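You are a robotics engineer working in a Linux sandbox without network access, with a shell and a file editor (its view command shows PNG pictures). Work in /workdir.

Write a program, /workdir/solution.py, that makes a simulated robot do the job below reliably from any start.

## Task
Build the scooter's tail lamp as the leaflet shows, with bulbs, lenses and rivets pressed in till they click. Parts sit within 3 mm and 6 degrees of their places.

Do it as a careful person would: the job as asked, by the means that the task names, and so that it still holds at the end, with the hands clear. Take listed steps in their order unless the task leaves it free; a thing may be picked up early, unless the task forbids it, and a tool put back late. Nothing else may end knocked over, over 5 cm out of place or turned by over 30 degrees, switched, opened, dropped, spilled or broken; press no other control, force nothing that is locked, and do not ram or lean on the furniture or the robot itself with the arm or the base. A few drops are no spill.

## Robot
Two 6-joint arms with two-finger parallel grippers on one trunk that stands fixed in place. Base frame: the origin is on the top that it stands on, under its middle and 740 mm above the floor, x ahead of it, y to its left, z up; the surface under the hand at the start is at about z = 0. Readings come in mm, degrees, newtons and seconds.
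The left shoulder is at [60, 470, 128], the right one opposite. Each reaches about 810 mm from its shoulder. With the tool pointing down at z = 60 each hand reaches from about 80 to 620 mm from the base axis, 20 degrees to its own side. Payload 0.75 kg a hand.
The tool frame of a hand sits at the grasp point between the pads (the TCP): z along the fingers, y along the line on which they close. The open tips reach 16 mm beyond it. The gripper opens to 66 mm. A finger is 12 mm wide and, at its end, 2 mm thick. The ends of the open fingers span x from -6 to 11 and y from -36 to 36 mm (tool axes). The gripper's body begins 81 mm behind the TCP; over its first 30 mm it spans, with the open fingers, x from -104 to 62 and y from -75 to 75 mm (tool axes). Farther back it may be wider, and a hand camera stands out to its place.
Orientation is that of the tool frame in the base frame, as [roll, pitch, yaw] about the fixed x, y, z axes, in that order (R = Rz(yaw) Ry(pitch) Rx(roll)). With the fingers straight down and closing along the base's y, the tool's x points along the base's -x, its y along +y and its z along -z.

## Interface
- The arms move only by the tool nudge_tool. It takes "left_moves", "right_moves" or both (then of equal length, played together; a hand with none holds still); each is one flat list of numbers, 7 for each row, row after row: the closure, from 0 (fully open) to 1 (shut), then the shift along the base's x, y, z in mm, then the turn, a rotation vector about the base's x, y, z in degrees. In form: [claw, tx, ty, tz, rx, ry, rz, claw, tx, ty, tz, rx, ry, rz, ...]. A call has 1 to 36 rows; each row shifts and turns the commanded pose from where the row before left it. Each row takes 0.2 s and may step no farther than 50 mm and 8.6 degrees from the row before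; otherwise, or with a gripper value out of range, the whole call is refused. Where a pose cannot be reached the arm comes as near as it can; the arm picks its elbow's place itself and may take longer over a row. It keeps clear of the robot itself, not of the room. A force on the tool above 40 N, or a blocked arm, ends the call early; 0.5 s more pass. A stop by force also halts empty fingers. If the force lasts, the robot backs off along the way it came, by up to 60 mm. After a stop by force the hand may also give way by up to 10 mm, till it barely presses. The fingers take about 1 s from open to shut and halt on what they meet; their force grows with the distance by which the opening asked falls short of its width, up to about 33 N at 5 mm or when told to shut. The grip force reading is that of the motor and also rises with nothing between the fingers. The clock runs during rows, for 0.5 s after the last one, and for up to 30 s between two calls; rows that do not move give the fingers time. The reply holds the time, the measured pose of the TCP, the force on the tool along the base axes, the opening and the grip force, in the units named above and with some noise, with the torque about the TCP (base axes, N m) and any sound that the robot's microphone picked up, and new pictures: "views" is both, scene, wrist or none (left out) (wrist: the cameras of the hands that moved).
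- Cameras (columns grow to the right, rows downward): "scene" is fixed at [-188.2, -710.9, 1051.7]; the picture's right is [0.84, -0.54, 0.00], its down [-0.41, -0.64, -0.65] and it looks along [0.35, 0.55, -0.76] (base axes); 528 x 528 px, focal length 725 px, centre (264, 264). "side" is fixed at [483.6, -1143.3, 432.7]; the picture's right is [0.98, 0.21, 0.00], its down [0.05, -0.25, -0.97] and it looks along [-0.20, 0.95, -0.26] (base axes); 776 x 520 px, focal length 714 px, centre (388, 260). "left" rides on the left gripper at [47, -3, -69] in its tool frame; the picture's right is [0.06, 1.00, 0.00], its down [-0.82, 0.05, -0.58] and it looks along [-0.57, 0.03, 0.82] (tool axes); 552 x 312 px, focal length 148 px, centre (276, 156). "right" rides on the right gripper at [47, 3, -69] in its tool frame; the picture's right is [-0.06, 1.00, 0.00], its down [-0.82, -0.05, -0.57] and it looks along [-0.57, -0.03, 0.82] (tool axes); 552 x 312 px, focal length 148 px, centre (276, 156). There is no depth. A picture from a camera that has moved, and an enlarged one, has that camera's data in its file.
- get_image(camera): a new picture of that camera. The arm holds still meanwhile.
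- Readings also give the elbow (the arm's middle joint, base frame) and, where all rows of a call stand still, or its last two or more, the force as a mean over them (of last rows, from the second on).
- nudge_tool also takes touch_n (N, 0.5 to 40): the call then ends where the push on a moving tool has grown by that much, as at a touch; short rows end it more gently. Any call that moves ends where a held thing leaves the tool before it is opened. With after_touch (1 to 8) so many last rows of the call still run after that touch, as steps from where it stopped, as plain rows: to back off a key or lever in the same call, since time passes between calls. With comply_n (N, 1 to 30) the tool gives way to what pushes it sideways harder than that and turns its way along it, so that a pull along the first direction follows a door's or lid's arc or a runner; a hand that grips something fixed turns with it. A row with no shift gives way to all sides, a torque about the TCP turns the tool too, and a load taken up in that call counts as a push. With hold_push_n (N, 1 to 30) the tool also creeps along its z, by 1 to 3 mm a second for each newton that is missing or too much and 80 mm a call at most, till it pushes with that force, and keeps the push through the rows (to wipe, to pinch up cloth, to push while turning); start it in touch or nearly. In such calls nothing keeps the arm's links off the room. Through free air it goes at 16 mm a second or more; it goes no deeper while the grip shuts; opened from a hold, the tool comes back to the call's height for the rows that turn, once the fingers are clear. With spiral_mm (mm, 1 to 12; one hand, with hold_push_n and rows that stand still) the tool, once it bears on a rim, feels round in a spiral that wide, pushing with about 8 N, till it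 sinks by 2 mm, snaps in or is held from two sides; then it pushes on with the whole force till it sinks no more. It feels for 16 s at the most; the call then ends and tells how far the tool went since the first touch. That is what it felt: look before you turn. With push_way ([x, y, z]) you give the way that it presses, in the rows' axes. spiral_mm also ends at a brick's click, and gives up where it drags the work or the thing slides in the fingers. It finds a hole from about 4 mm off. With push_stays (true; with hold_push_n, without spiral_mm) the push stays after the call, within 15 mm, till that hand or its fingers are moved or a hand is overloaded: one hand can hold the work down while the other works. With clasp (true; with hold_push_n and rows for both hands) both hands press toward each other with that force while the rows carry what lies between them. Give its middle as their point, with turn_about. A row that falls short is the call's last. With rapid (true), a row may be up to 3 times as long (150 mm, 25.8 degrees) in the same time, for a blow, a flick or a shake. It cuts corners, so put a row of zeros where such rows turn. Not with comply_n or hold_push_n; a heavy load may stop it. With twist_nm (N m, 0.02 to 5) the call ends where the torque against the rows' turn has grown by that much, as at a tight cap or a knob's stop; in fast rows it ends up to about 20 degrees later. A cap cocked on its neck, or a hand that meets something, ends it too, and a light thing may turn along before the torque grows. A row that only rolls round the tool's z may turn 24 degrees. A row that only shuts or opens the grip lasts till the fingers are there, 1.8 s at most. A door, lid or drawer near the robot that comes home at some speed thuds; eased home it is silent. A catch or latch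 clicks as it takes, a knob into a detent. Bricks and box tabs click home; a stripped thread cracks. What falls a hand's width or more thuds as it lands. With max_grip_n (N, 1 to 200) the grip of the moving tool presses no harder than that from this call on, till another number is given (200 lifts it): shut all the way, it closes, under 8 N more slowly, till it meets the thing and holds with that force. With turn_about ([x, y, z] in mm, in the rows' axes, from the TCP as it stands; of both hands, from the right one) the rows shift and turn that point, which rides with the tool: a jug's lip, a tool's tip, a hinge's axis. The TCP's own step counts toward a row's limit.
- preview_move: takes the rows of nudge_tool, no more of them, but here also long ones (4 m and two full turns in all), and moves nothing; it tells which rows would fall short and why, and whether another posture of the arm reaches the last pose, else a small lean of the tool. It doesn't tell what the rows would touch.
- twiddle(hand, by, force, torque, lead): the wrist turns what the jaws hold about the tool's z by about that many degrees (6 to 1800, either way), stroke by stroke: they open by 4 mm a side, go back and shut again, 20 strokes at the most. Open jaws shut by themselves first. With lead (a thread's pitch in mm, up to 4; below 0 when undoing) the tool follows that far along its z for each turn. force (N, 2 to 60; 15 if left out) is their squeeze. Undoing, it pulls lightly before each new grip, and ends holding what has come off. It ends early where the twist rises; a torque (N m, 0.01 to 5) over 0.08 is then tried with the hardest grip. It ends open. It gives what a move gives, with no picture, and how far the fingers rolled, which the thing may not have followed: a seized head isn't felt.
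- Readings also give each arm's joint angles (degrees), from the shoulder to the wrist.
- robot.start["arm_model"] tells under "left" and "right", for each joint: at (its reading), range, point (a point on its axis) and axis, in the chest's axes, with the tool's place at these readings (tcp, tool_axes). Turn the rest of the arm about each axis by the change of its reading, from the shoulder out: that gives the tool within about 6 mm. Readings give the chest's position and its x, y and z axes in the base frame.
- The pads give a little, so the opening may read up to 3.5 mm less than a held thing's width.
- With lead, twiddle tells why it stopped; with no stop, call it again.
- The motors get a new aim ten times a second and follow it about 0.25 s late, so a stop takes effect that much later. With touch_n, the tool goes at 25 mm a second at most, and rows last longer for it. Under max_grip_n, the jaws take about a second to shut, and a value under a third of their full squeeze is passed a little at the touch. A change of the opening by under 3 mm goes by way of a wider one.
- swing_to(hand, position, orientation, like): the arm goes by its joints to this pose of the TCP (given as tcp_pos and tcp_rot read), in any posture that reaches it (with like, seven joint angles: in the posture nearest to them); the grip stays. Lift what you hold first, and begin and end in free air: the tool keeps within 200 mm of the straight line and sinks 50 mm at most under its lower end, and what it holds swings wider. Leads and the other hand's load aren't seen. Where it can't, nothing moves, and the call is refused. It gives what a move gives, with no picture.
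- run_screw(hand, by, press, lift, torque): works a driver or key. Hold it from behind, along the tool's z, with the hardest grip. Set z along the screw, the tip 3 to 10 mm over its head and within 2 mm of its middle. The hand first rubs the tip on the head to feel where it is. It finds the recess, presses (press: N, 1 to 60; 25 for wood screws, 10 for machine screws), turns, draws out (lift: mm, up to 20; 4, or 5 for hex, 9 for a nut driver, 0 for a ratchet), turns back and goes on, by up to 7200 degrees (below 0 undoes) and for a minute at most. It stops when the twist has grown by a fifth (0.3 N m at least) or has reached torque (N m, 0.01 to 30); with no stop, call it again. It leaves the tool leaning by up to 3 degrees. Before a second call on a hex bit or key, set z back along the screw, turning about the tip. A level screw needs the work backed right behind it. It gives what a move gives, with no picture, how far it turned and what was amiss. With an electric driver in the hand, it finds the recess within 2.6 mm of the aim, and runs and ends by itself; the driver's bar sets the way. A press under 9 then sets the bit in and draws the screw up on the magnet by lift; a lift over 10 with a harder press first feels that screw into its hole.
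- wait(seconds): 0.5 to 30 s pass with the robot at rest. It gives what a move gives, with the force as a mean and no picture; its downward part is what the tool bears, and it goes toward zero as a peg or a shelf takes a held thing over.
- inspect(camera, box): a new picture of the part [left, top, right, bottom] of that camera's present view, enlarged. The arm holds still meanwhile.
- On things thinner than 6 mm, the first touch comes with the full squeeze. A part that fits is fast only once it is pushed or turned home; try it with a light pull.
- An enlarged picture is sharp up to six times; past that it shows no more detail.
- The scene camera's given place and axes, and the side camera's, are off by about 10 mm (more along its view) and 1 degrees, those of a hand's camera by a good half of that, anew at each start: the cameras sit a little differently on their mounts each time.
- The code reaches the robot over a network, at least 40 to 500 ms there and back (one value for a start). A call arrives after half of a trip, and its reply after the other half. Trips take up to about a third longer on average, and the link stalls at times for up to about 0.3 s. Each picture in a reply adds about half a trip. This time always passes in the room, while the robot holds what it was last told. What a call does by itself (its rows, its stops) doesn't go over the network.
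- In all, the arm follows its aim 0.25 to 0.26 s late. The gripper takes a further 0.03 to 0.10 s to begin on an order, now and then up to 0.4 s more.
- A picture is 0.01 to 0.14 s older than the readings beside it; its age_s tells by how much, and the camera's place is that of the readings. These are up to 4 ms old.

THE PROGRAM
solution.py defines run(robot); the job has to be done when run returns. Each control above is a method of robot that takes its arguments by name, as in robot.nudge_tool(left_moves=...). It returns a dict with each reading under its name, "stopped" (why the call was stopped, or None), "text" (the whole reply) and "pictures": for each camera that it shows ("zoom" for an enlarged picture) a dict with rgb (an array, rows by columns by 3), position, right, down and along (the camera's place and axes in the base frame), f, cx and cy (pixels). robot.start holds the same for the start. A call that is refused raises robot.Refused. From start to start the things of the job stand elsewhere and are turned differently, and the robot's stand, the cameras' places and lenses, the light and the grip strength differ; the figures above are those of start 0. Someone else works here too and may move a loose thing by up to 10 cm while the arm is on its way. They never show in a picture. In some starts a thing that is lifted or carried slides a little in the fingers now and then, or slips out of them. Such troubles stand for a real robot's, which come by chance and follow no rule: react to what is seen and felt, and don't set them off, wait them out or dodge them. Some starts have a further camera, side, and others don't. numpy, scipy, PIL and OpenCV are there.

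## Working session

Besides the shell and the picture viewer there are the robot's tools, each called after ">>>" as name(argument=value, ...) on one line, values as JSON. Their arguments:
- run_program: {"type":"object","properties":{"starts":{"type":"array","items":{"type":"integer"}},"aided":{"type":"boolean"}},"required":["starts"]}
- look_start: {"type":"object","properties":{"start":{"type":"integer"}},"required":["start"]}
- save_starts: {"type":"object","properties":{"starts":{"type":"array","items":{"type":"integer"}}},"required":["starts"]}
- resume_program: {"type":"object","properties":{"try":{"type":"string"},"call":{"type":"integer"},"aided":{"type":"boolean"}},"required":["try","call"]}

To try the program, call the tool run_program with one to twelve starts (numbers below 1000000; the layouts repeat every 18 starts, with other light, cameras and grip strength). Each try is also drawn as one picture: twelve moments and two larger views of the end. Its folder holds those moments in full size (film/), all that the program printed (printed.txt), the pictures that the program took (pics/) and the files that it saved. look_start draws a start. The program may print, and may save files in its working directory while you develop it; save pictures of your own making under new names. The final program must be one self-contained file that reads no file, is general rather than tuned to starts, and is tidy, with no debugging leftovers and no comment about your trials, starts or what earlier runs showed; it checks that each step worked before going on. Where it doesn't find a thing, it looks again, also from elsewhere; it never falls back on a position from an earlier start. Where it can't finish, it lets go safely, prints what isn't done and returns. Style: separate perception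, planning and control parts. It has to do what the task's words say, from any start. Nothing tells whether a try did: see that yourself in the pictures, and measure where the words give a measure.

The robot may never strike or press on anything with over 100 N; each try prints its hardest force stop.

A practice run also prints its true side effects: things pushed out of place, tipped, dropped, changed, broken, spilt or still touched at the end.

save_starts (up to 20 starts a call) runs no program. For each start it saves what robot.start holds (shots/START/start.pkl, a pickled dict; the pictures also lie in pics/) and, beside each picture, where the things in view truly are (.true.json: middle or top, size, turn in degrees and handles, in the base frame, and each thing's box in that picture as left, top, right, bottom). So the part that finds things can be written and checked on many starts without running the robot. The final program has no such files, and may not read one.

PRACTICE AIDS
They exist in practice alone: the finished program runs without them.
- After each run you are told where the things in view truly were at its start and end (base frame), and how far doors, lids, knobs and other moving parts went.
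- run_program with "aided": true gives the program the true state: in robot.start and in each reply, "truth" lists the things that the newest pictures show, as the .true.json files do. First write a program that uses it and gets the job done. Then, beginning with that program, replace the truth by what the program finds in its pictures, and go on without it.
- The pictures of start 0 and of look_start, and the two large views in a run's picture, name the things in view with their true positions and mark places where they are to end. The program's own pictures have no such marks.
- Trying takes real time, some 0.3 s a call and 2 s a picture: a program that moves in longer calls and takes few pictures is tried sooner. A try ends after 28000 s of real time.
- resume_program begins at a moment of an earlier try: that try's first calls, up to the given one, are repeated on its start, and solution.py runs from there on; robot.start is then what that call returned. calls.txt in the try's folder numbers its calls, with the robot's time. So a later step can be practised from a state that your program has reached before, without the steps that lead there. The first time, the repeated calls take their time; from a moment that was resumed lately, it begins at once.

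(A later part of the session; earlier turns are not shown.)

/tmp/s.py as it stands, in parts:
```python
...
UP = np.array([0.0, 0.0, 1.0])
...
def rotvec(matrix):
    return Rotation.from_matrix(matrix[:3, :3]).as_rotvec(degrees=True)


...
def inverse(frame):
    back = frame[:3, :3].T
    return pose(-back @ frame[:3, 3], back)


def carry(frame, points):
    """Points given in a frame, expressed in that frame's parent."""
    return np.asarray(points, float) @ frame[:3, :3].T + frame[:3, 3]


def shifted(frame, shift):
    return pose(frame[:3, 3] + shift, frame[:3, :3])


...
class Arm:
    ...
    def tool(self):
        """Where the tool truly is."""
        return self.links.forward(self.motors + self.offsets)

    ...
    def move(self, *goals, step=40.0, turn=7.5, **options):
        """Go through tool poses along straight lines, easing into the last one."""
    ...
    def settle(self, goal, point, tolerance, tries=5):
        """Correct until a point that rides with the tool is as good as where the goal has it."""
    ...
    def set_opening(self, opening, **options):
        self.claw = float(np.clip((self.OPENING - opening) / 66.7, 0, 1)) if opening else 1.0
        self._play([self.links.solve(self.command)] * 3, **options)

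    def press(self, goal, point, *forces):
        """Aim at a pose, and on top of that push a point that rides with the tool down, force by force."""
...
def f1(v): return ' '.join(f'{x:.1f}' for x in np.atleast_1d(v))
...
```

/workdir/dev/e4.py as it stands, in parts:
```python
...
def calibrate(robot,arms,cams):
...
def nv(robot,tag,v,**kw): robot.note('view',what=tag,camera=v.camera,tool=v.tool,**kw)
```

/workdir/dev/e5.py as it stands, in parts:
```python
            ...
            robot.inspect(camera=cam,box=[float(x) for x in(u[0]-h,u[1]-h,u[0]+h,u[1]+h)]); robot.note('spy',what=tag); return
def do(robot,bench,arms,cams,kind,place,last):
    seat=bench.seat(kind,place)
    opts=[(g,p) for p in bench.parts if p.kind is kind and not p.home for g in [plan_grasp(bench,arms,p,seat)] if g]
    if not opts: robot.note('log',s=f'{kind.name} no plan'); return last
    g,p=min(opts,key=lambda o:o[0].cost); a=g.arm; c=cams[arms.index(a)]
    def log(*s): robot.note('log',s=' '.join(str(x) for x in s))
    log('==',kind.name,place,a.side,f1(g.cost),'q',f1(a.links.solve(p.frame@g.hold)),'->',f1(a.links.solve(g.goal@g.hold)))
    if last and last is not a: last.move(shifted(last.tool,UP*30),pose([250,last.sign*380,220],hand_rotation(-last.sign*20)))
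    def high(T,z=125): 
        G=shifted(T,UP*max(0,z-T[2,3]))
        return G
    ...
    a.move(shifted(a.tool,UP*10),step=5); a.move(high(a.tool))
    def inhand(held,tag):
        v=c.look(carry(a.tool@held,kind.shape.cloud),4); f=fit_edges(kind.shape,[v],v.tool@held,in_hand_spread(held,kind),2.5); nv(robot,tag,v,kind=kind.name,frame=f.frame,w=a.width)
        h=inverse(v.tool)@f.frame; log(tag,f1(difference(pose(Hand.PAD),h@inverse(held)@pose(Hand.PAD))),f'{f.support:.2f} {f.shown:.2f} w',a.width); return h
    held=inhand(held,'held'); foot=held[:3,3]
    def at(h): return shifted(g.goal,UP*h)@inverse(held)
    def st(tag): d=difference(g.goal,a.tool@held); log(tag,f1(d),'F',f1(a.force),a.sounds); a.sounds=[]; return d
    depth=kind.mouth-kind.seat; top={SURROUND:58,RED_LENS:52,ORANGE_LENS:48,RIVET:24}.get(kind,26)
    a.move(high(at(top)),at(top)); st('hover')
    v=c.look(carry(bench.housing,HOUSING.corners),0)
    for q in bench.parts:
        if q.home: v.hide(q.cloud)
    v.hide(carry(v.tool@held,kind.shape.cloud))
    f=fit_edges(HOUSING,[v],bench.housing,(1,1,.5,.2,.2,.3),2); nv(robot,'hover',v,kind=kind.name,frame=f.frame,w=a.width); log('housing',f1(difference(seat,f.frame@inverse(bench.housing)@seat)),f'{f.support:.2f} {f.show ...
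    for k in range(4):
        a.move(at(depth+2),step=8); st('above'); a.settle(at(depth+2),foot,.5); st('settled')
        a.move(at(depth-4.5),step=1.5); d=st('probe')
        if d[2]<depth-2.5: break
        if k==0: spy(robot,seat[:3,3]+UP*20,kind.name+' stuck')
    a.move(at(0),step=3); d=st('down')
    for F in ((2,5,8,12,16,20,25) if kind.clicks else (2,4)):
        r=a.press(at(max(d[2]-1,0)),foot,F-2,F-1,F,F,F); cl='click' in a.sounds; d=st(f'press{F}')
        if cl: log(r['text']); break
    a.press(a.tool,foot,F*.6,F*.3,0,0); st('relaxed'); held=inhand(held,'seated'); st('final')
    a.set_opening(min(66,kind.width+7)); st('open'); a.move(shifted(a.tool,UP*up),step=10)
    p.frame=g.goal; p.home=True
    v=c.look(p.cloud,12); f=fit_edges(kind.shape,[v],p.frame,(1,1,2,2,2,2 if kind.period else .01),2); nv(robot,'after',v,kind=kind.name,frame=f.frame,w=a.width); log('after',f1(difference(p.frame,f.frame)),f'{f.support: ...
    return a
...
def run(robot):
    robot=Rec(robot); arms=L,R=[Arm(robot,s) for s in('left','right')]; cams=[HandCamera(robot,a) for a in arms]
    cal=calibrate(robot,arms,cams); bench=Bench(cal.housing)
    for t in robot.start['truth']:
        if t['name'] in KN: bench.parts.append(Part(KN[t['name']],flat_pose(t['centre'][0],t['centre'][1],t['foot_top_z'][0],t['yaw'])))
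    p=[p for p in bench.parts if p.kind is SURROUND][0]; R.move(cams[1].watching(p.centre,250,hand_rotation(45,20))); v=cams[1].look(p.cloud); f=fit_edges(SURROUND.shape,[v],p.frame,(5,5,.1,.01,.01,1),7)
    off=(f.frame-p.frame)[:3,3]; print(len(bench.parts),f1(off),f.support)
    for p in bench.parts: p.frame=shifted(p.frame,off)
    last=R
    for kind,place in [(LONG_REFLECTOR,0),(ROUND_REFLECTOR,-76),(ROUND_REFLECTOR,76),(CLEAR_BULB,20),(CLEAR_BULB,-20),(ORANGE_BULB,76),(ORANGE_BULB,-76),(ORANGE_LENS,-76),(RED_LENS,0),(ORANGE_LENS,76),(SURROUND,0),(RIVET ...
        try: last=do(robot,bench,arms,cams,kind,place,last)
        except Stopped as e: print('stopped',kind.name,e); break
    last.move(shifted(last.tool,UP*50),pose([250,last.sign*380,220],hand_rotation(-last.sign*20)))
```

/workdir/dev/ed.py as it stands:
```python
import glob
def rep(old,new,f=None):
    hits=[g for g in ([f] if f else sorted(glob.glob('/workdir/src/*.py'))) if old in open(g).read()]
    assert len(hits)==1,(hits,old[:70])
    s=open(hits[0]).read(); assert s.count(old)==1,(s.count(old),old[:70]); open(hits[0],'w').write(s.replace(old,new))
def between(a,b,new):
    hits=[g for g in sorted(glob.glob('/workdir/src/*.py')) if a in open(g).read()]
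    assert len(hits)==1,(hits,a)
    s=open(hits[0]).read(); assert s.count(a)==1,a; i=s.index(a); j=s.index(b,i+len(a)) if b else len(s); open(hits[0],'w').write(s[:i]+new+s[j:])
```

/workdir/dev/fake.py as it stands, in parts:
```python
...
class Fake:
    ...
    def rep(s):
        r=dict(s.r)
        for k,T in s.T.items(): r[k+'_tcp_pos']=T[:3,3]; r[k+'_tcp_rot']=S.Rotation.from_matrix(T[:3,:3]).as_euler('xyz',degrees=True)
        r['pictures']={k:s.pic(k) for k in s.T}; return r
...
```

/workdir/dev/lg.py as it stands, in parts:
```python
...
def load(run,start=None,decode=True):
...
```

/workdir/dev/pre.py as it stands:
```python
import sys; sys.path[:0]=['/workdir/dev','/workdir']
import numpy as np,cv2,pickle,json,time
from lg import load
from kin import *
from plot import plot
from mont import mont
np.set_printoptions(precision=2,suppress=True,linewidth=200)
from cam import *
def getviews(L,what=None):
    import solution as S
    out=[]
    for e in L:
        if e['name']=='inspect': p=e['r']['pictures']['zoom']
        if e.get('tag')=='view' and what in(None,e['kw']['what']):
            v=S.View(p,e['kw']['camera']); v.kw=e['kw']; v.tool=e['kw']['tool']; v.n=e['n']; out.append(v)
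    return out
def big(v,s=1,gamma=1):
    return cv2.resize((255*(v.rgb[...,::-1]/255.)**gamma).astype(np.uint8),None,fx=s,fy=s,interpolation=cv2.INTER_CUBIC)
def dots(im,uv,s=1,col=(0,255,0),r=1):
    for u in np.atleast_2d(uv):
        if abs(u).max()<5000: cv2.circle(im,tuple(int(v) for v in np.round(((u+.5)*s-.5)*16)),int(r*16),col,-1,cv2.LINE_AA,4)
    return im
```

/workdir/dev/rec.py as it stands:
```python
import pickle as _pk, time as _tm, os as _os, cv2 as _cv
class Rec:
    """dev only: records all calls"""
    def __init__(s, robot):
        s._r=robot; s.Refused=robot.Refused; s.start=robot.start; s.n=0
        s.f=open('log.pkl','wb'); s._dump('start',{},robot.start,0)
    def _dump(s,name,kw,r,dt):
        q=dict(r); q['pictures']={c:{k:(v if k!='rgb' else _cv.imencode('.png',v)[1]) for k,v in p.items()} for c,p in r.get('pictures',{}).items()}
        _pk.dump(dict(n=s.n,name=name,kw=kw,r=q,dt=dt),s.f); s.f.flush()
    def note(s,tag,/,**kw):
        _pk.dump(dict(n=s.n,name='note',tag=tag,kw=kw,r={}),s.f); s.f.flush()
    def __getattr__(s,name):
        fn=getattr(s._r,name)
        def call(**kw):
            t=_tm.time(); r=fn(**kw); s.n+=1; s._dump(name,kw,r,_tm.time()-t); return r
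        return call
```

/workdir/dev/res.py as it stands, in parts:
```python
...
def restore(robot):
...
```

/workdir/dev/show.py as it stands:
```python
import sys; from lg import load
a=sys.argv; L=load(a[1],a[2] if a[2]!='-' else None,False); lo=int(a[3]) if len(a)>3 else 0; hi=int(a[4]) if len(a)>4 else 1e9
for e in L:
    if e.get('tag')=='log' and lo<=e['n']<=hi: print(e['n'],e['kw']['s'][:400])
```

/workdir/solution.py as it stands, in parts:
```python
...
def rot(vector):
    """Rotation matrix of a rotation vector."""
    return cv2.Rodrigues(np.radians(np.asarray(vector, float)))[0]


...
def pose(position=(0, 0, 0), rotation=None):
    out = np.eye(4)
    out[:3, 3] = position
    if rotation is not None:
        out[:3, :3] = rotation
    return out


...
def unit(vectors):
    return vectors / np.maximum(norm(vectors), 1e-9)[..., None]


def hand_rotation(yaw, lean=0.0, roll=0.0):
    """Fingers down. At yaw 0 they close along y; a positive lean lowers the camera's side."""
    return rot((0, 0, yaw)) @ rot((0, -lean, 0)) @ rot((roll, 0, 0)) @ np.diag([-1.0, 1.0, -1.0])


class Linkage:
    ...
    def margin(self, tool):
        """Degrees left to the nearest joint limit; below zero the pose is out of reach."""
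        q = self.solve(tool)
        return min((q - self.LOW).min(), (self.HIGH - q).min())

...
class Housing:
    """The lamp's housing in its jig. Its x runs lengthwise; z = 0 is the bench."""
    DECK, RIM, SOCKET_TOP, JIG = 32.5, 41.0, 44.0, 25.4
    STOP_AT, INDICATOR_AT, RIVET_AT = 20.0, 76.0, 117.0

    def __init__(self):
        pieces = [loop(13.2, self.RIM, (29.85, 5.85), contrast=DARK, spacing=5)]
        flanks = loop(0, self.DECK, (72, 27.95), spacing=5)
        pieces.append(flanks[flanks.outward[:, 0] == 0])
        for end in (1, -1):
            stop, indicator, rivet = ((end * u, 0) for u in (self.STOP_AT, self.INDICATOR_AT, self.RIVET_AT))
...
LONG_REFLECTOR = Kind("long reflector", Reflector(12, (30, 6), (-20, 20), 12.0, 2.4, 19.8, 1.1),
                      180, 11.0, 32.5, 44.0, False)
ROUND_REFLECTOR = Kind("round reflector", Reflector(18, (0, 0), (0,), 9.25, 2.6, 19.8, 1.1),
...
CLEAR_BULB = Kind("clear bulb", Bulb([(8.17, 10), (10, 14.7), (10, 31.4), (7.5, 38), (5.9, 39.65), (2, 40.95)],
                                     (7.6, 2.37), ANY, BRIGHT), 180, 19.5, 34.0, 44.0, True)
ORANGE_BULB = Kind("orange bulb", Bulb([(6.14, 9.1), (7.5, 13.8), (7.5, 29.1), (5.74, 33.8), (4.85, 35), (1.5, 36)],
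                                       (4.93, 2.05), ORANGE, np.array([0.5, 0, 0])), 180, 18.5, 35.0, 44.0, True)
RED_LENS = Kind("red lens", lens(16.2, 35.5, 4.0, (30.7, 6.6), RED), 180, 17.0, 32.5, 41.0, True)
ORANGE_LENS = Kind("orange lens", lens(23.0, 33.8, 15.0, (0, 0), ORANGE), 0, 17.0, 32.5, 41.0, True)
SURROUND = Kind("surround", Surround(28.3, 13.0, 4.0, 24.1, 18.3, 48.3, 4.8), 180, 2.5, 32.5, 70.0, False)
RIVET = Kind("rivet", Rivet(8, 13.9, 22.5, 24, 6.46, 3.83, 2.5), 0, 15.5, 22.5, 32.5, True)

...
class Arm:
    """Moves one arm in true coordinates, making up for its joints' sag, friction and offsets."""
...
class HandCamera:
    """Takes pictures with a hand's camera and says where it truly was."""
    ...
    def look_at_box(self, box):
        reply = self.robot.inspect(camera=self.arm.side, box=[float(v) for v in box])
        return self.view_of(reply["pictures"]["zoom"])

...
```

>>> resume_program(try="009_start0", call=266, aided=true)

```text
start 0: the program ran to its end; ended at 497 s after 25 calls; force stops 0; side effects: tl lens l is still touched; picture: runs/010_start0/film.png
truly, at the start (base frame, mm): long reflector middle [185.0, -54.0, 10.0], turned 137.0 degrees; round reflector middle [95.0, 58.0, 10.0], turned 16.0 degrees; round reflector middle [388.0, 143.0, 10.0], turned -45.0 degrees; black lamp surround middle [462.0, -99.0, 7.0], turned -86.0 degrees; clear stop bulb middle [129.0, -155.0, 21.0], turned -7.0 degrees; clear stop bulb middle [332.0, -98.0, 21.0], turned 94.0 degrees; orange indicator bulb middle [236.0, 104.0, 19.0], turned -123.0 degrees; orange indicator bulb middle [146.0, -280.0, 19.0], turned -5.0 degrees; red lens middle [266.0, 278.0, 24.0], turned -140.0 degrees; orange lens middle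 [324.0, 57.0, 24.0], turned 53.0 degrees; orange lens middle [434.0, 224.0, 24.0], turned -140.0 degrees; push rivet middle [389.0, -112.0, 12.0], turned -4.0 degrees; push rivet middle [450.0, -298.0, 12.0], turned -175.0 degrees; large lapped valve middle [274.0, -405.0, 40.0], turned -90.0 degrees; bulb board middle [303.0, -255.0, 10.0], turned -90.0 degrees; red rubber seal middle [380.0, -433.0, 14.0], turned -90.0 degrees
truly, at the end (base frame, mm): long reflector middle [263.0, -40.0, 44.0], turned 90.0 degrees; round reflector middle [70.0, 136.0, 10.0], turned 14.0 degrees; round reflector middle [263.0, 37.0, 44.0], turned -64.0 degrees; black lamp surround middle [462.0, -99.0, 7.0], turned -86.0 degrees; clear stop bulb middle [263.0, -20.0, 57.0], turned -90.0 degrees; clear stop bulb middle [263.0, -60.0, 57.0], turned 90.0 degrees; orange indicator bulb middle [263.0, 36.0, 55.0], turned -90.0 degrees; orange indicator bulb middle [263.0, -116.0, 55.0], turned -90.0 degrees; red lens middle [266.0, 278.0, 24.0], turned -140.0 degrees; orange lens middle [263.0, -116.0, 58.0], turned 144.0 degrees; orange lens middle [434.0, 224.0, 24.0], turned -140.0 degrees; push rivet middle [389.0, -112.0, 12.0], turned -4.0 degrees; push rivet middle [450.0, -298.0, 12.0], turned -175.0 degrees; bulb board middle [303.0, -255.0, 10.0], turned -90.0 degrees; piston box middle [275.0, 460.0, 25.0], turned -86.0 degrees; brake pad box middle [380.0, 515.0, 15.0], turned -95.0 degrees
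truly, parts that move: brown carton right top flap turns from 90 (shut) to 0 (open) degrees: -0 at the start, -0 to -0 on the way, -0 at the end
relax 0.2 -0.1 0.2 0.0 0.0 -0.0 F 0.1 -0.8 -1.0 []
grip 0.2 -0.1 0.3 0.0 0.0 -0.0 F -0.2 -0.1 -0.5 []
-2 1.2 0.4 1.2 0.2 -0.2 0.1 F -0.7 -0.8 -2.6 []
-4 0.9 0.6 3.0 0.1 -0.2 0.1 F -1.5 -2.1 -3.3 []
-7 0.9 0.7 3.4 0.2 -0.1 -0.0 F -2.2 -4.4 -4.0 []
back 0.2 -0.2 0.3 0.1 -0.1 0.0 F -0.1 -0.7 -0.3 []
(3, 0) 0.3 -0.2 0.1 0.0 0.0 0.0 F -0.7 -1.1 8.0 []
(-3, 0) 0.2 -0.2 0.2 0.1 -0.2 -0.2 F 2.7 2.4 6.8 []
(0, 2) 0.3 -0.2 0.1 0.0 -0.1 -0.3 F 0.1 -1.7 6.8 []
(0, -2) 0.3 -0.2 0.2 0.2 -0.3 -0.3 F 1.5 3.7 7.1 []
10 0.3 0.6 0.1 0.1 -0.3 9.7 F 0.8 0.5 2.1 []
20 0.2 0.4 0.1 0.2 -0.1 19.9 F 0.9 1.0 1.3 []
30 0.4 0.1 0.4 0.1 -0.1 29.8 F 1.3 0.6 1.7 []
40 -0.2 0.5 0.3 0.1 -0.2 39.7 F -0.5 1.6 -0.4 []
50 0.3 0.1 0.3 0.1 -0.1 49.8 F 0.3 0.5 -0.7 []
60 0.0 0.5 0.3 0.2 -0.2 59.7 F 1.3 0.4 1.1 []
70 0.0 -0.2 0.1 -0.1 -0.1 69.8 F -1.0 -0.2 -0.6 []
```

```bash
cd /workdir && cat > dev/e6.py <<'EOF'
def run(robot):
    robot,(L,a),(CL,c),cal=restore(robot); T=a.tool; foot=carry(inverse(T),carry(cal.housing,[-76,0,32.5]))
    def st(tag): print(tag,f1(carry(a.tool,foot)-carry(T,foot)),f1(rotvec(a.tool@inverse(T))),'F',f1(a.force),a.sounds); a.sounds=[]
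    a.press(T,foot,10,5,0,0); st('relax'); a.set_opening(0,max_grip_n=200); st('grip')
    for h in(3,6,10,15): a.move(shifted(T,UP*h),step=1); st(h)
    a.move(shifted(T,UP*70),step=10); T=shifted(T,cal.housing[:3,0]*152); a.move(shifted(T,UP*70)); a.move(shifted(T,UP*11),step=8); a.settle(shifted(T,UP*11),foot,.5)
    for h in(6,4,3,2,1,0,-1): a.move(shifted(T,UP*h),step=1); st(h)
    for F in(5,12,20,28):
        a.press(T,foot,F-3,F,F,F); st(f'F{F}')
    a.press(T,foot,15,5,0,0)
    for h in(3,6,10): a.move(shifted(T,UP*h),step=1); st(h)
EOF
(cat src/[a-f]_*.py dev/rec.py dev/e4.py dev/e5.py; ./py dev/res.py 9 0 266; cat dev/e6.py) > /tmp/s.py && cp /tmp/s.py solution.py
```

```text
(no output)
```

>>> resume_program(try="009_start0", call=266)

```text
start 0: the program ran to its end; ended at 504 s after 30 calls; force stops 0; side effects: tl lens l is still touched; picture: runs/011_start0/film.png
truly, at the start (base frame, mm): long reflector middle [185.0, -54.0, 10.0], turned 137.0 degrees; round reflector middle [95.0, 58.0, 10.0], turned 16.0 degrees; round reflector middle [388.0, 143.0, 10.0], turned -45.0 degrees; black lamp surround middle [462.0, -99.0, 7.0], turned -86.0 degrees; clear stop bulb middle [129.0, -155.0, 21.0], turned -7.0 degrees; clear stop bulb middle [332.0, -98.0, 21.0], turned 94.0 degrees; orange indicator bulb middle [236.0, 104.0, 19.0], turned -123.0 degrees; orange indicator bulb middle [146.0, -280.0, 19.0], turned -5.0 degrees; red lens middle [266.0, 278.0, 24.0], turned -140.0 degrees; orange lens middle [324.0, 57.0, 24.0], turned 53.0 degrees; orange lens middle [434.0, 224.0, 24.0], turned -140.0 degrees; push rivet middle [389.0, -112.0, 12.0], turned -4.0 degrees; push rivet middle [450.0, -298.0, 12.0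], turned -175.0 degrees; large lapped valve middle [274.0, -405.0, 40.0], turned -90.0 degrees; bulb board middle [303.0, -255.0, 10.0], turned -90.0 degrees; red rubber seal middle [380.0, -433.0, 14.0], turned -90.0 degrees
truly, at the end (base frame, mm): long reflector middle [263.0, -40.0, 44.0], turned 90.0 degrees; round reflector middle [70.0, 136.0, 10.0], turned 14.0 degrees; round reflector middle [263.0, 37.0, 44.0], turned -64.0 degrees; black lamp surround middle [462.0, -99.0, 7.0], turned -86.0 degrees; clear stop bulb middle [263.0, -20.0, 57.0], turned -90.0 degrees; red lens middle [266.0, 278.0, 24.0], turned -140.0 degrees; orange lens middle [263.0, 35.0, 69.0], turned 74.0 degrees; orange lens middle [434.0, 224.0, 24.0], turned -140.0 degrees; push rivet middle [389.0, -112.0, 12.0], turned -4.0 degrees; push rivet middle [450.0, -298.0, 12.0], turned -175.0 degrees; piston box middle [275.0, 460.0, 25.0], turned -86.0 degrees; brake pad box middle [380.0, 515.0, 15.0], turned -95.0 degrees; bulb board middle [303.0, -255.0, 10.0], turned -90.0 degrees; brown carton right top flap middle [227.0, 660.0, 4.0], turned to -0.0 degrees (shut 90.0, open 0.0); brown carton right wall middle [145.0, 660.0, 4.0], turned to 2.0 degrees (shut 90.0, open 0.0); tail lamp leaflet middle [640.0, 30.0, 133.0], turned -93.0 degrees
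truly, parts that move: brown carton right top flap turns from 90 (shut) to 0 (open) degrees: -0 at the start, -0 to -0 on the way, -0 at the end; brown carton right wall turns from 90 (shut) to 0 (open) degrees: 2 at the start, 2 to 2 on the way, 2 at the end
relax 0.2 -0.1 0.2 0.0 0.0 -0.0 F 0.1 -0.8 -1.0 []
grip 0.2 -0.1 0.3 0.0 0.0 -0.0 F -0.2 -0.1 -0.5 []
3 0.8 -0.1 3.8 0.1 -0.3 -0.0 F 1.4 0.6 -0.7 []
6 -0.1 1.0 7.6 0.4 -0.1 -0.1 F 0.5 1.8 0.6 []
10 0.7 0.0 10.6 -0.0 -0.0 -0.1 F 0.6 0.7 -0.2 []
15 0.7 2.0 15.9 0.3 -0.3 0.2 F 0.2 1.9 -0.1 []
6 -0.2 0.3 4.6 0.0 0.1 -0.1 F 1.0 2.2 -0.4 []
4 0.5 0.7 4.5 0.2 -0.1 -0.0 F 0.7 3.2 0.2 []
3 0.1 -0.5 2.1 0.0 -0.1 -0.0 F -0.6 -0.6 -0.6 []
2 -0.1 0.7 2.4 0.2 -0.0 0.0 F 0.1 1.4 0.6 []
1 0.3 0.1 1.7 0.0 -0.1 -0.0 F 0.9 1.8 -0.1 []
0 0.6 0.2 0.1 0.2 -0.1 -0.0 F 0.3 0.2 -4.8 ['snap']
-1 0.6 0.3 0.1 0.1 -0.1 -0.0 F 0.8 1.9 3.8 []
F5 0.5 0.3 -0.0 0.2 -0.1 -0.0 F 1.4 2.7 12.0 []
F12 0.4 0.3 -0.0 0.2 -0.1 -0.0 F 2.2 5.0 14.5 []
F20 0.4 0.4 -0.1 0.2 -0.1 -0.0 F 2.3 5.8 20.9 []
F28 0.3 0.4 -0.1 0.2 -0.1 -0.0 F 3.6 8.6 26.8 []
3 0.2 0.9 4.3 0.1 -0.1 -0.0 F 0.4 1.7 0.3 ['pop']
6 0.2 0.5 6.3 0.4 -0.1 0.0 F 0.8 3.3 -0.3 []
10 -0.1 -0.3 10.2 -0.1 0.0 -0.0 F 0.0 -0.6 -0.8 []
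```

View /workdir/runs/009_start0/film.png

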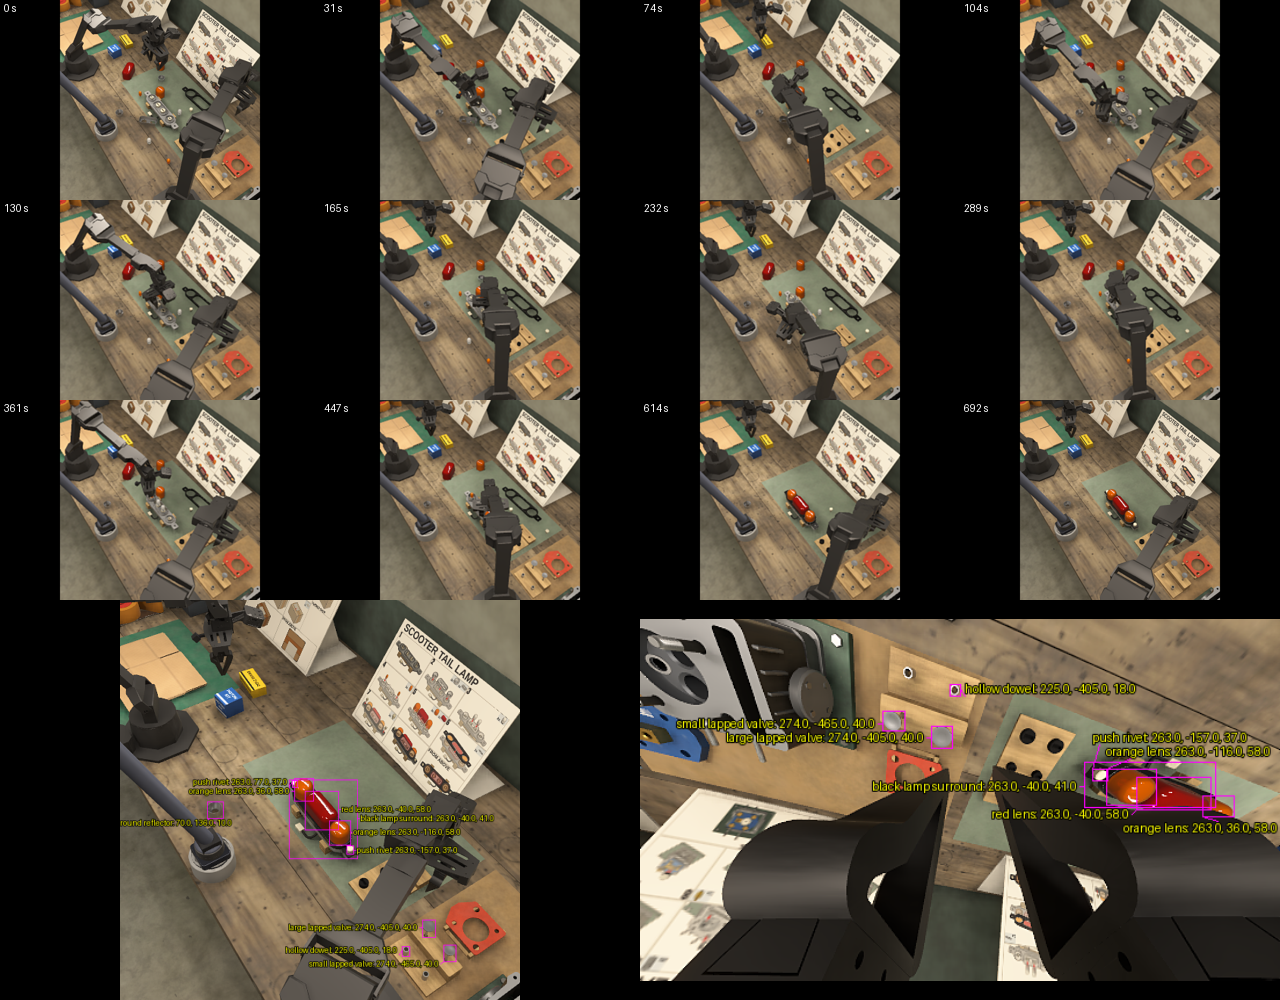

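```bash
cd /workdir && cat > /tmp/p.py <<'EOF'
from ed import *
rep("32.5, 41.0, 44.0, 25.4","33.7, 42.2, 45.2, 26.6")
rep("180, 11.0, 32.5, 44.0","180, 11.0, 34.3, 45.2");rep("  0, 11.0, 32.5, 44.0","  0, 11.0, 34.3, 45.2")
rep("19.5, 34.0, 44.0","19.5, 35.7, 45.2");rep("18.5, 35.0, 44.0","19.5, 35.7, 45.2")
rep("180, 17.0, 32.5, 41.0","180, 17.0, 33.7, 42.2");rep(", 0, 17.0, 32.5, 41.0",", 0, 17.0, 33.7, 42.2")
rep("2.5, 32.5, 70.0","2.5, 34.2, 71.0");rep("15.5, 22.5, 32.5","15.5, 25.5, 33.7")
rep("def do(robot,bench,arms,cams,kind,place,last):","def do(robot,bench,arms,cams,kind,place,last,also=False):",'/workdir/dev/e5.py')
s=open('/workdir/dev/e5.py').read()
i=s.index("    a.move(high(at(top)),at(top)); st('hover')"); j=s.index("    a.set_opening(min(66")
s=s[:i]+'''    goal=g.goal
    for u in ([-place,place] if also else [place]):
        g.goal=shifted(goal,bench.housing[:3,0]*(u-place))
        if a.links.margin(at(top))<0: log('unreachable',u); continue
        a.move(high(at(top)),at(top))
        for k in range(4):
            a.move(at(depth+2),step=8); a.settle(at(depth+2),foot,.6,3)
            a.move(at(depth-4.5),step=1.5); d=st(f'probe {u}')
            if d[2]<depth-2.5: break
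        for h in((3,2,1,0,-1) if kind.clicks else (0,)):
            a.move(at(h),step=1 if kind.clicks else 3); cl='snap' in a.sounds; d=st(f'down{h}')
            if cl: break
        F=8 if kind.clicks else 2
        a.press(at(max(d[2]-1,0)),foot,F/2,F,F,F); st('press'); a.press(a.tool,foot,F*.5,0,0); st('relaxed')
        if u!=place:
            for h in(1,2,3,4,6):
                a.move(at(h),step=1); cl='pop' in a.sounds; d=st(f'up{h}')
                if cl or d[2]>2.5: break
            a.move(at(top),step=5); a.move(high(a.tool))
'''+s[j:]
s=s.replace("last=do(robot,bench,arms,cams,kind,place,last)","last=do(robot,bench,arms,cams,kind,place,last,kind.clicks and place and not any(p.home and p.kind is kind for p in bench.parts))").replace("max_grip_n=20","max_grip_n=200")
open('/workdir/dev/e5.py','w').write(s)
EOF
./py /tmp/p.py; cat src/[a-f]_*.py dev/rec.py dev/e4.py dev/e5.py > solution.py; ./py dev/fake.py 0
```

```text
13 0.8 3.1 0.0 0.09491525423728814
ran
```

>>> run_program(starts=[3,8], aided=true)

```text
start 3: the program ran to its end; ended at 715 s after 392 calls; force stops 0; side effects: none; picture: runs/012_start3/film.png
truly, at the start (base frame, mm): long reflector middle [137.0, 37.0, 10.0], turned 3.0 degrees; round reflector middle [82.0, 102.0, 10.0], turned 162.0 degrees; round reflector middle [329.0, -100.0, 10.0], turned 33.0 degrees; black lamp surround middle [465.0, -40.0, 7.0], turned -90.0 degrees; clear stop bulb middle [423.0, -273.0, 21.0], turned -53.0 degrees; clear stop bulb middle [119.0, -57.0, 21.0], turned 83.0 degrees; orange indicator bulb middle [290.0, -346.0, 19.0], turned -34.0 degrees; orange indicator bulb middle [115.0, -123.0, 19.0], turned 24.0 degrees; red lens middle [357.0, 165.0, 24.0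], turned 159.0 degrees; orange lens middle [143.0, 200.0, 24.0], turned -163.0 degrees; orange lens middle [360.0, 18.0, 24.0], turned -10.0 degrees; push rivet middle [389.0, -178.0, 12.0], turned 139.0 degrees; push rivet middle [366.0, -48.0, 12.0], turned 28.0 degrees; bulb board middle [303.0, -255.0, 10.0], turned -90.0 degrees; large lapped valve middle [274.0, -405.0, 40.0], turned -90.0 degrees; hollow dowel middle [225.0, -405.0, 18.0], turned -90.0 degrees
truly, at the end (base frame, mm): long reflector middle [263.0, -40.0, 44.0], turned 90.0 degrees; round reflector middle [142.0, 52.0, 10.0], turned 158.0 degrees; round reflector middle [263.0, 36.0, 44.0], turned 105.0 degrees; black lamp surround middle [263.0, -40.0, 41.0], turned -90.0 degrees; clear stop bulb middle [263.0, -60.0, 57.0], turned -90.0 degrees; clear stop bulb middle [263.0, -20.0, 57.0], turned 90.0 degrees; orange indicator bulb middle [263.0, -116.0, 55.0], turned -90.0 degrees; orange indicator bulb middle [263.0, 36.0, 55.0], turned 90.0 degrees; red lens middle [263.0, -40.0, 58.0], turned 90.0 degrees; orange lens middle [263.0, 36.0, 58.0], turned -165.0 degrees; orange lens middle [263.0, -116.0, 58.0], turned -16.0 degrees; push rivet middle [263.0, -157.0, 37.0], turned -180.0 degrees; push rivet middle [263.0, 77.0, 37.0], turned 0.0 degrees; large lapped valve middle [274.0, -405.0, 40.0], turned -90.0 degrees; small lapped valve middle [274.0, -465.0, 40.0], turned -90.0 degrees; hollow dowel middle [225.0, -405.0, 18.0], turned -90.0 degrees
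truly, parts that move: brown carton right top flap turns from 90 (shut) to 0 (open) degrees: -0 at the start, -0 to -0 on the way, -0 at the end
13 -2.8 -1.8 -0.2 0.8185053380782918

start 8: the program ran to its end; ended at 680 s after 411 calls; force stops 0; side effects: none; picture: runs/012_start8/film.png
truly, at the start (base frame, mm): long reflector middle [175.0, 111.0, 10.0], turned -132.0 degrees; round reflector middle [244.0, 225.0, 10.0], turned -149.0 degrees; round reflector middle [324.0, 180.0, 10.0], turned 100.0 degrees; black lamp surround middle [492.0, -58.0, 7.0], turned -96.0 degrees; clear stop bulb middle [426.0, -335.0, 21.0], turned 86.0 degrees; clear stop bulb middle [132.0, -72.0, 21.0], turned 50.0 degrees; orange indicator bulb middle [397.0, -184.0, 19.0], turned -177.0 degrees; orange indicator bulb middle [185.0, -119.0, 19.0], turned 5.0 degrees; red lens middle [329.0, 76.0, 24.0], turned 33.0 degrees; orange lens middle [392.0, 211.0, 24.0], turned -119.0 degrees; orange lens middle [494.0, 146.0, 24.0], turned -2.0 degrees; push rivet middle [345.0, -129.0, 12.0], turned -31.0 degrees; push rivet middle [84.0, -209.0, 12.0], turned 100.0 degrees; bulb board middle [303.0, -255.0, 10.0], turned -90.0 degrees; large lapped valve middle [274.0, -405.0, 40.0], turned -90.0 degrees; hollow dowel middle [225.0, -405.0, 18.0], turned -90.0 degrees
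truly, at the end (base frame, mm): long reflector middle [264.0, -40.0, 44.0], turned -90.0 degrees; round reflector middle [263.0, 37.0, 44.0], turned 164.0 degrees; round reflector middle [263.0, -116.0, 44.0], turned 90.0 degrees; black lamp surround middle [263.0, -40.0, 41.0], turned -90.0 degrees; clear stop bulb middle [263.0, -60.0, 57.0], turned 90.0 degrees; clear stop bulb middle [263.0, -20.0, 57.0], turned 90.0 degrees; orange indicator bulb middle [263.0, 36.0, 55.0], turned -88.0 degrees; orange indicator bulb middle [263.0, -116.0, 55.0], turned -90.0 degrees; red lens middle [263.0, -40.0, 58.0], turned -90.0 degrees; orange lens middle [263.0, 36.0, 58.0], turned -150.0 degrees; orange lens middle [263.0, -116.0, 58.0], turned -45.0 degrees; push rivet middle [263.0, -157.0, 37.0], turned -1.0 degrees; push rivet middle [263.0, 77.0, 37.0], turned 104.0 degrees; large lapped valve middle [274.0, -405.0, 40.0], turned -90.0 degrees; small lapped valve middle [274.0, -465.0, 40.0], turned -90.0 degrees; hollow dowel middle [225.0, -405.0, 18.0], turned -90.0 degrees
13 1.0 1.0 0.1 0.9280575539568345
```

```bash
cd /workdir; for s in 3 8; do ./py dev/show.py 12 $s | grep -e == -e probe -e snap -e pop -e down-1 -e unreach -e ' up' | sed 's/ q .*//' | grep -v -e refl| cut -c1-130; done
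```

```text
61 probe 0 -1.0 0.5 6.7 0.1 -0.1 0.2 F -0.8 -1.5 -0.6 []
83 probe -76 -0.5 0.0 6.3 -0.0 0.1 -0.2 F 0.8 1.4 -0.2 []
105 probe 76 -0.8 0.6 6.2 0.1 0.0 0.1 F -0.1 -2.2 -0.4 []
111 == clear bulb 20 right 10.0
123 probe -20 -0.2 0.0 4.5 -0.1 0.1 0.0 F 0.1 -0.1 -0.7 []
127 down0 -0.1 0.0 0.3 -0.3 0.0 -0.2 F -0.5 -0.9 -2.2 ['snap']
130 up1 -0.1 0.0 0.3 -0.2 -0.0 -0.1 F -0.7 -0.3 -4.0 []
131 up2 -0.5 0.4 1.6 0.0 0.1 -0.0 F 1.0 -1.4 0.2 ['pop']
139 probe 20 0.1 -0.2 7.0 -0.2 -0.2 -0.1 F -0.2 -0.1 0.8 []
144 probe 20 -0.7 -0.1 4.4 -0.1 0.2 0.1 F -0.7 -0.8 -1.0 []
149 down-1 -0.0 0.0 0.1 -0.1 0.0 0.0 F -0.9 -1.1 -0.2 []
150 press -0.2 0.4 0.0 -0.1 0.0 0.0 F 0.8 1.7 12.2 ['snap']
154 == clear bulb -20 right 10.4
168 probe -20 0.2 -0.2 4.6 -0.1 0.1 -0.1 F 0.5 0.8 -0.8 []
171 down1 0.2 -0.3 0.1 0.0 0.1 0.1 F 0.6 1.9 -1.7 ['snap']
176 == orange bulb 76 right 10.4
187 probe -76 0.0 0.6 4.5 0.0 -0.2 0.0 F 0.6 0.8 -0.8 []
191 down0 -0.2 0.1 0.4 0.0 -0.2 -0.2 F -0.1 0.2 2.1 ['snap']
194 up1 -0.1 0.1 0.5 -0.1 0.1 -0.1 F 1.1 1.8 -1.5 []
195 up2 0.4 0.2 2.6 0.1 -0.3 -0.1 F 0.9 1.0 0.2 ['pop']
203 probe 76 -0.3 0.3 5.2 0.0 -0.1 0.0 F -1.7 -2.4 -1.9 []
205 down2 0.2 0.4 0.3 -0.0 -0.1 0.1 F 0.4 1.2 -0.3 ['snap']
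210 == orange bulb -76 right 10.5
223 probe -76 0.0 -0.3 4.9 0.1 0.1 -0.0 F -0.4 0.1 -1.5 []
227 down0 -0.6 0.2 0.3 0.1 0.2 0.1 F 0.7 -0.3 -3.7 ['snap']
232 == orange lens -76 right 1.0
246 probe 76 -0.6 -0.6 3.4 0.1 -0.1 0.2 F -0.4 -1.6 -1.7 []
251 down-1 -0.0 -0.3 0.6 0.1 -0.1 0.1 F -1.3 -3.3 -1.2 []
254 up1 -0.6 -0.6 0.6 0.0 0.0 -0.3 F 0.4 -1.5 -1.0 []
255 up2 -0.3 0.3 2.5 0.1 0.0 0.2 F 1.0 0.9 1.0 []
261 probe -76 -0.2 -0.3 3.8 0.1 -0.0 0.1 F -0.7 -0.3 -1.2 []
266 down-1 -0.3 0.2 0.4 0.2 -0.2 0.1 F 0.0 -0.3 2.0 ['snap']
271 == red lens 0 left 1.1
287 probe 0 -0.6 0.0 2.8 -0.1 0.0 -0.1 F 1.6 -3.0 -0.8 []
290 down1 -0.1 -0.1 1.5 -0.1 0.0 0.0 F -0.2 1.3 5.0 ['snap']
295 == orange lens 76 left 0.9
309 probe 76 -0.5 -0.2 3.5 -0.0 0.1 0.1 F 0.8 -1.3 -1.9 []
312 down1 -0.8 0.0 0.6 0.2 0.2 -0.1 F 1.1 -2.3 -2.1 ['snap']
317 == surround 0 right 4.5
336 probe 0 0.2 -0.6 32.0 0.0 0.2 0.3 F 0.6 0.3 -1.0 []
342 == rivet 117 left 5.6
351 unreachable -117
357 probe 117 0.2 0.9 4.0 -0.0 -0.1 -0.1 F 0.7 2.0 -2.0 []
361 down0 1.1 0.3 0.5 -0.0 -0.2 0.2 F 1.7 0.5 -2.3 ['snap']
366 == rivet -117 right 5.6
381 probe -117 0.3 0.8 4.0 0.1 0.2 0.3 F -0.2 -1.2 -0.8 []
386 down-1 -0.1 0.1 0.3 -0.1 0.2 0.3 F -1.0 -1.4 2.8 ['snap']
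63 probe 0 0.3 -0.2 5.4 -0.0 0.0 0.1 F 1.1 -1.4 -0.5 []
84 probe -76 0.9 1.0 6.1 0.1 -0.1 0.0 F -0.1 0.8 -0.5 []
104 probe 76 0.8 -0.2 5.7 0.0 -0.0 -0.3 F -0.1 0.7 -0.9 []
110 == clear bulb 20 left 10.0
124 probe -20 -0.2 0.2 3.8 0.1 -0.1 0.0 F 1.3 -1.8 0.2 []
128 down0 0.4 0.2 0.2 0.2 -0.1 -0.2 F -1.3 3.1 -6.2 ['snap']
131 up1 0.5 0.1 0.3 0.1 -0.2 -0.3 F -0.6 0.3 -3.9 []
132 up2 -0.1 0.1 2.0 -0.0 -0.1 0.0 F 2.0 -3.8 0.1 ['pop']
140 probe 20 -0.2 -0.3 4.9 0.0 -0.2 -0.1 F 0.3 -2.6 -0.1 []
143 down1 0.2 0.0 0.6 0.0 -0.1 0.0 F 1.3 0.3 -3.7 ['snap']
148 == clear bulb -20 right 10.1
163 probe -20 -0.2 0.6 4.1 0.1 0.0 0.0 F 0.9 0.6 -0.6 []
166 down1 -0.3 -0.2 -0.2 0.0 -0.1 -0.1 F 1.0 2.3 -2.5 ['snap']
171 == orange bulb 76 right 10.2
188 probe -76 0.0 0.5 5.2 0.2 0.2 0.2 F -0.4 0.4 -0.7 []
192 down0 -0.5 0.8 0.4 0.2 0.2 -0.1 F 1.2 0.2 -4.5 ['snap']
195 up1 -0.8 0.7 1.3 0.1 0.3 -0.0 F 0.9 1.7 0.8 ['pop']
203 probe 76 -0.1 -1.2 2.6 0.0 0.1 0.2 F 0.2 1.5 -0.2 []
207 down0 -0.5 -0.9 -0.2 0.0 0.2 -0.0 F -0.6 0.3 -3.7 ['snap']
212 == orange bulb -76 right 10.5
226 probe -76 0.2 0.7 5.2 0.2 -0.0 -0.1 F 0.4 -0.4 0.0 []
229 down1 -0.0 1.1 0.8 0.2 0.2 -0.0 F 1.4 -0.5 -4.2 ['snap']
234 == orange lens -76 left 1.6
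251 probe 76 -0.8 -0.2 3.5 -0.0 0.2 -0.1 F -0.3 1.0 -0.7 []
256 down-1 -0.4 -0.4 -0.1 -0.1 0.1 -0.1 F 0.5 -0.6 0.1 []
259 up1 0.7 -0.4 1.1 -0.1 -0.1 0.3 F 1.2 -3.2 0.4 []
260 up2 -0.4 0.0 0.7 -0.0 0.2 0.2 F 0.7 -0.5 -0.9 []
261 up3 0.3 0.6 3.2 0.3 0.0 -0.1 F -0.3 0.7 -0.7 []
268 probe -76 0.3 0.1 5.1 -0.0 -0.1 -0.0 F 0.9 -2.7 0.1 []
273 down-1 0.5 -0.3 0.2 -0.0 -0.2 0.2 F -0.8 2.1 -3.9 ['snap']
278 == red lens 0 left 1.9
294 probe 0 -0.2 -0.4 2.8 -0.1 0.1 -0.1 F 0.2 -2.1 0.2 []
296 down2 0.0 -0.3 1.3 -0.2 -0.0 -0.0 F 0.0 0.1 -5.5 ['snap']
301 == orange lens 76 left 0.9
314 probe 76 0.2 -0.2 2.7 -0.3 0.0 0.1 F 0.2 -0.3 -0.5 []
319 down-1 0.3 -0.1 0.3 0.0 -0.2 0.1 F 0.0 0.9 -0.2 ['snap']
324 == surround 0 right 5.0
343 probe 0 0.3 -0.3 31.4 -0.0 0.3 0.0 F 0.7 0.5 -1.0 []
349 == rivet 117 right 7.2
363 probe -117 -0.3 -0.9 3.7 -0.3 -0.2 0.4 F 1.3 0.0 -0.8 []
368 down-1 -0.5 -1.6 0.3 -0.4 -0.1 0.1 F 0.4 -2.1 1.4 ['snap']
371 up1 -0.5 -1.5 0.3 -0.3 -0.1 -0.1 F 0.8 1.7 -5.9 []
372 up2 0.1 -1.5 3.4 -0.3 -0.3 0.3 F 1.8 0.9 0.4 ['pop']
378 probe 117 -0.0 0.9 3.2 0.1 0.1 0.3 F -1.2 -2.5 -0.9 []
381 down1 0.1 1.6 -0.3 0.0 0.1 0.1 F -0.4 -0.9 -2.4 ['snap']
386 == rivet -117 right 5.6
400 probe -117 0.6 -0.2 3.7 0.1 -0.2 -0.2 F 1.9 1.0 -0.6 []
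405 down-1 1.6 0.1 0.2 0.1 -0.3 -0.3 F 0.9 1.1 -1.7 ['snap']
```

```bash
cd /workdir && cat > dev/e7.py <<'EOF'
def run(robot):
    robot=Rec(robot); arms=L,R=[Arm(robot,s) for s in('left','right')]; cams=[HandCamera(robot,a) for a in arms]
    cal=calibrate(robot,arms,cams)
    for a,c,spots in((R,cams[1],[(510,-260),(370,-260),(230,-260),(90,-260),(90,0),(230,0),(370,0),(510,0)]),(L,cams[0],[(90,260),(230,260),(370,260),(510,260),(510,80)])):
        for s in spots:
            t=np.r_[s,0.]; ax=unit(np.cross(t-a.links.shoulder,UP))
            for tilt in range(0,45,3):
                Q=rot(ax*tilt)@hand_rotation(0,-6); G=pose(t-Q@(rot((0,-6,0))[:,2]*330+c.mount[:3,3]),Q)
                if a.links.margin(G)>3: break
            else: print('no',s); continue
            a.move(G); nv(robot,'survey',c.look_at_box([165.6,0,386.4,124.8]),spot=s,tilt=tilt,w=a.width)
        a.move(pose([280,a.sign*430,230],hand_rotation(0)))
EOF
cat src/[a-f]_*.py dev/rec.py dev/e4.py dev/e7.py > solution.py; ./py dev/fake.py 0
cat > /tmp/t.py <<'EOF'
from pre import *
for run,s in((9,0),(12,3)):
    last=None
    for e in load(run,s,False):
        c=[tuple(t['centre']) for t in e['r'].get('truth',[]) if t['name']=='round reflector' and t['centre'][0]<200]
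        if c and e['n']<100: print(e['n'],c[0][:2],end='; ')
    print()
EOF
./py /tmp/t.py | cut -c1-900
```

```text
ran
0 (95.0, 58.0); 1 (95.0, 58.0); 2 (95.0, 58.0); 3 (95.0, 58.0); 4 (95.0, 58.0); 5 (95.0, 58.0); 6 (95.0, 58.0); 7 (95.0, 58.0); 8 (95.0, 58.0); 9 (95.0, 58.0); 10 (95.0, 58.0); 11 (95.0, 58.0); 12 (95.0, 58.0); 13 (95.0, 58.0); 14 (95.0, 58.0); 15 (95.0, 58.0); 16 (95.0, 58.0); 17 (95.0, 58.0); 18 (95.0, 58.0); 19 (95.0, 58.0); 20 (95.0, 58.0); 21 (95.0, 58.0); 22 (95.0, 58.0); 23 (95.0, 58.0); 24 (95.0, 58.0); 25 (95.0, 58.0); 26 (95.0, 58.0); 27 (95.0, 58.0); 28 (95.0, 58.0); 29 (95.0, 58.0); 30 (95.0, 58.0); 31 (95.0, 58.0); 32 (95.0, 58.0); 33 (95.0, 58.0); 34 (95.0, 58.0); 35 (95.0, 58.0); 36 (95.0, 58.0); 37 (95.0, 58.0); 38 (95.0, 58.0); 39 (95.0, 58.0); 40 (95.0, 58.0); 41 (95.0, 58.0); 42 (95.0, 58.0); 43 (95.0, 58.0); 44 (95.0, 58.0); 45 (95.0, 58.0); 46 (95.0, 58.0); 47 (95.0, 58.0); 48 (95.0, 58.0); 49 (95.0, 58.0); 50 (95.0, 58.0); 51 (95.0, 58.0); 52 (95.0, 58.0); 53 (95.0,
0 (82.0, 102.0); 1 (82.0, 102.0); 2 (82.0, 102.0); 3 (82.0, 102.0); 4 (82.0, 102.0); 5 (82.0, 102.0); 6 (82.0, 102.0); 7 (82.0, 102.0); 8 (82.0, 102.0); 9 (82.0, 102.0); 10 (82.0, 102.0); 11 (82.0, 102.0); 12 (82.0, 102.0); 13 (82.0, 102.0); 14 (82.0, 102.0); 15 (82.0, 102.0); 16 (82.0, 102.0); 17 (82.0, 102.0); 18 (82.0, 102.0); 19 (82.0, 102.0); 20 (82.0, 102.0); 21 (82.0, 102.0); 22 (82.0, 102.0); 23 (82.0, 102.0); 24 (82.0, 102.0); 25 (82.0, 102.0); 26 (82.0, 102.0); 27 (82.0, 102.0); 28 (82.0, 102.0); 29 (82.0, 102.0); 30 (82.0, 102.0); 31 (82.0, 102.0); 32 (82.0, 102.0); 33 (82.0, 102.0); 34 (82.0, 102.0); 35 (82.0, 102.0); 36 (82.0, 102.0); 37 (82.0, 102.0); 38 (82.0, 102.0); 39 (82.0, 102.0); 40 (82.0, 102.0); 41 (82.0, 102.0); 42 (82.0, 102.0); 43 (82.0, 102.0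); 44 (82.0, 102.0); 45 (82.0, 102.0); 46 (82.0, 102.0); 47 (82.0, 102.0); 48 (82.0, 102.0); 49 (82.0, 102.0); 50 (82.0, 
```

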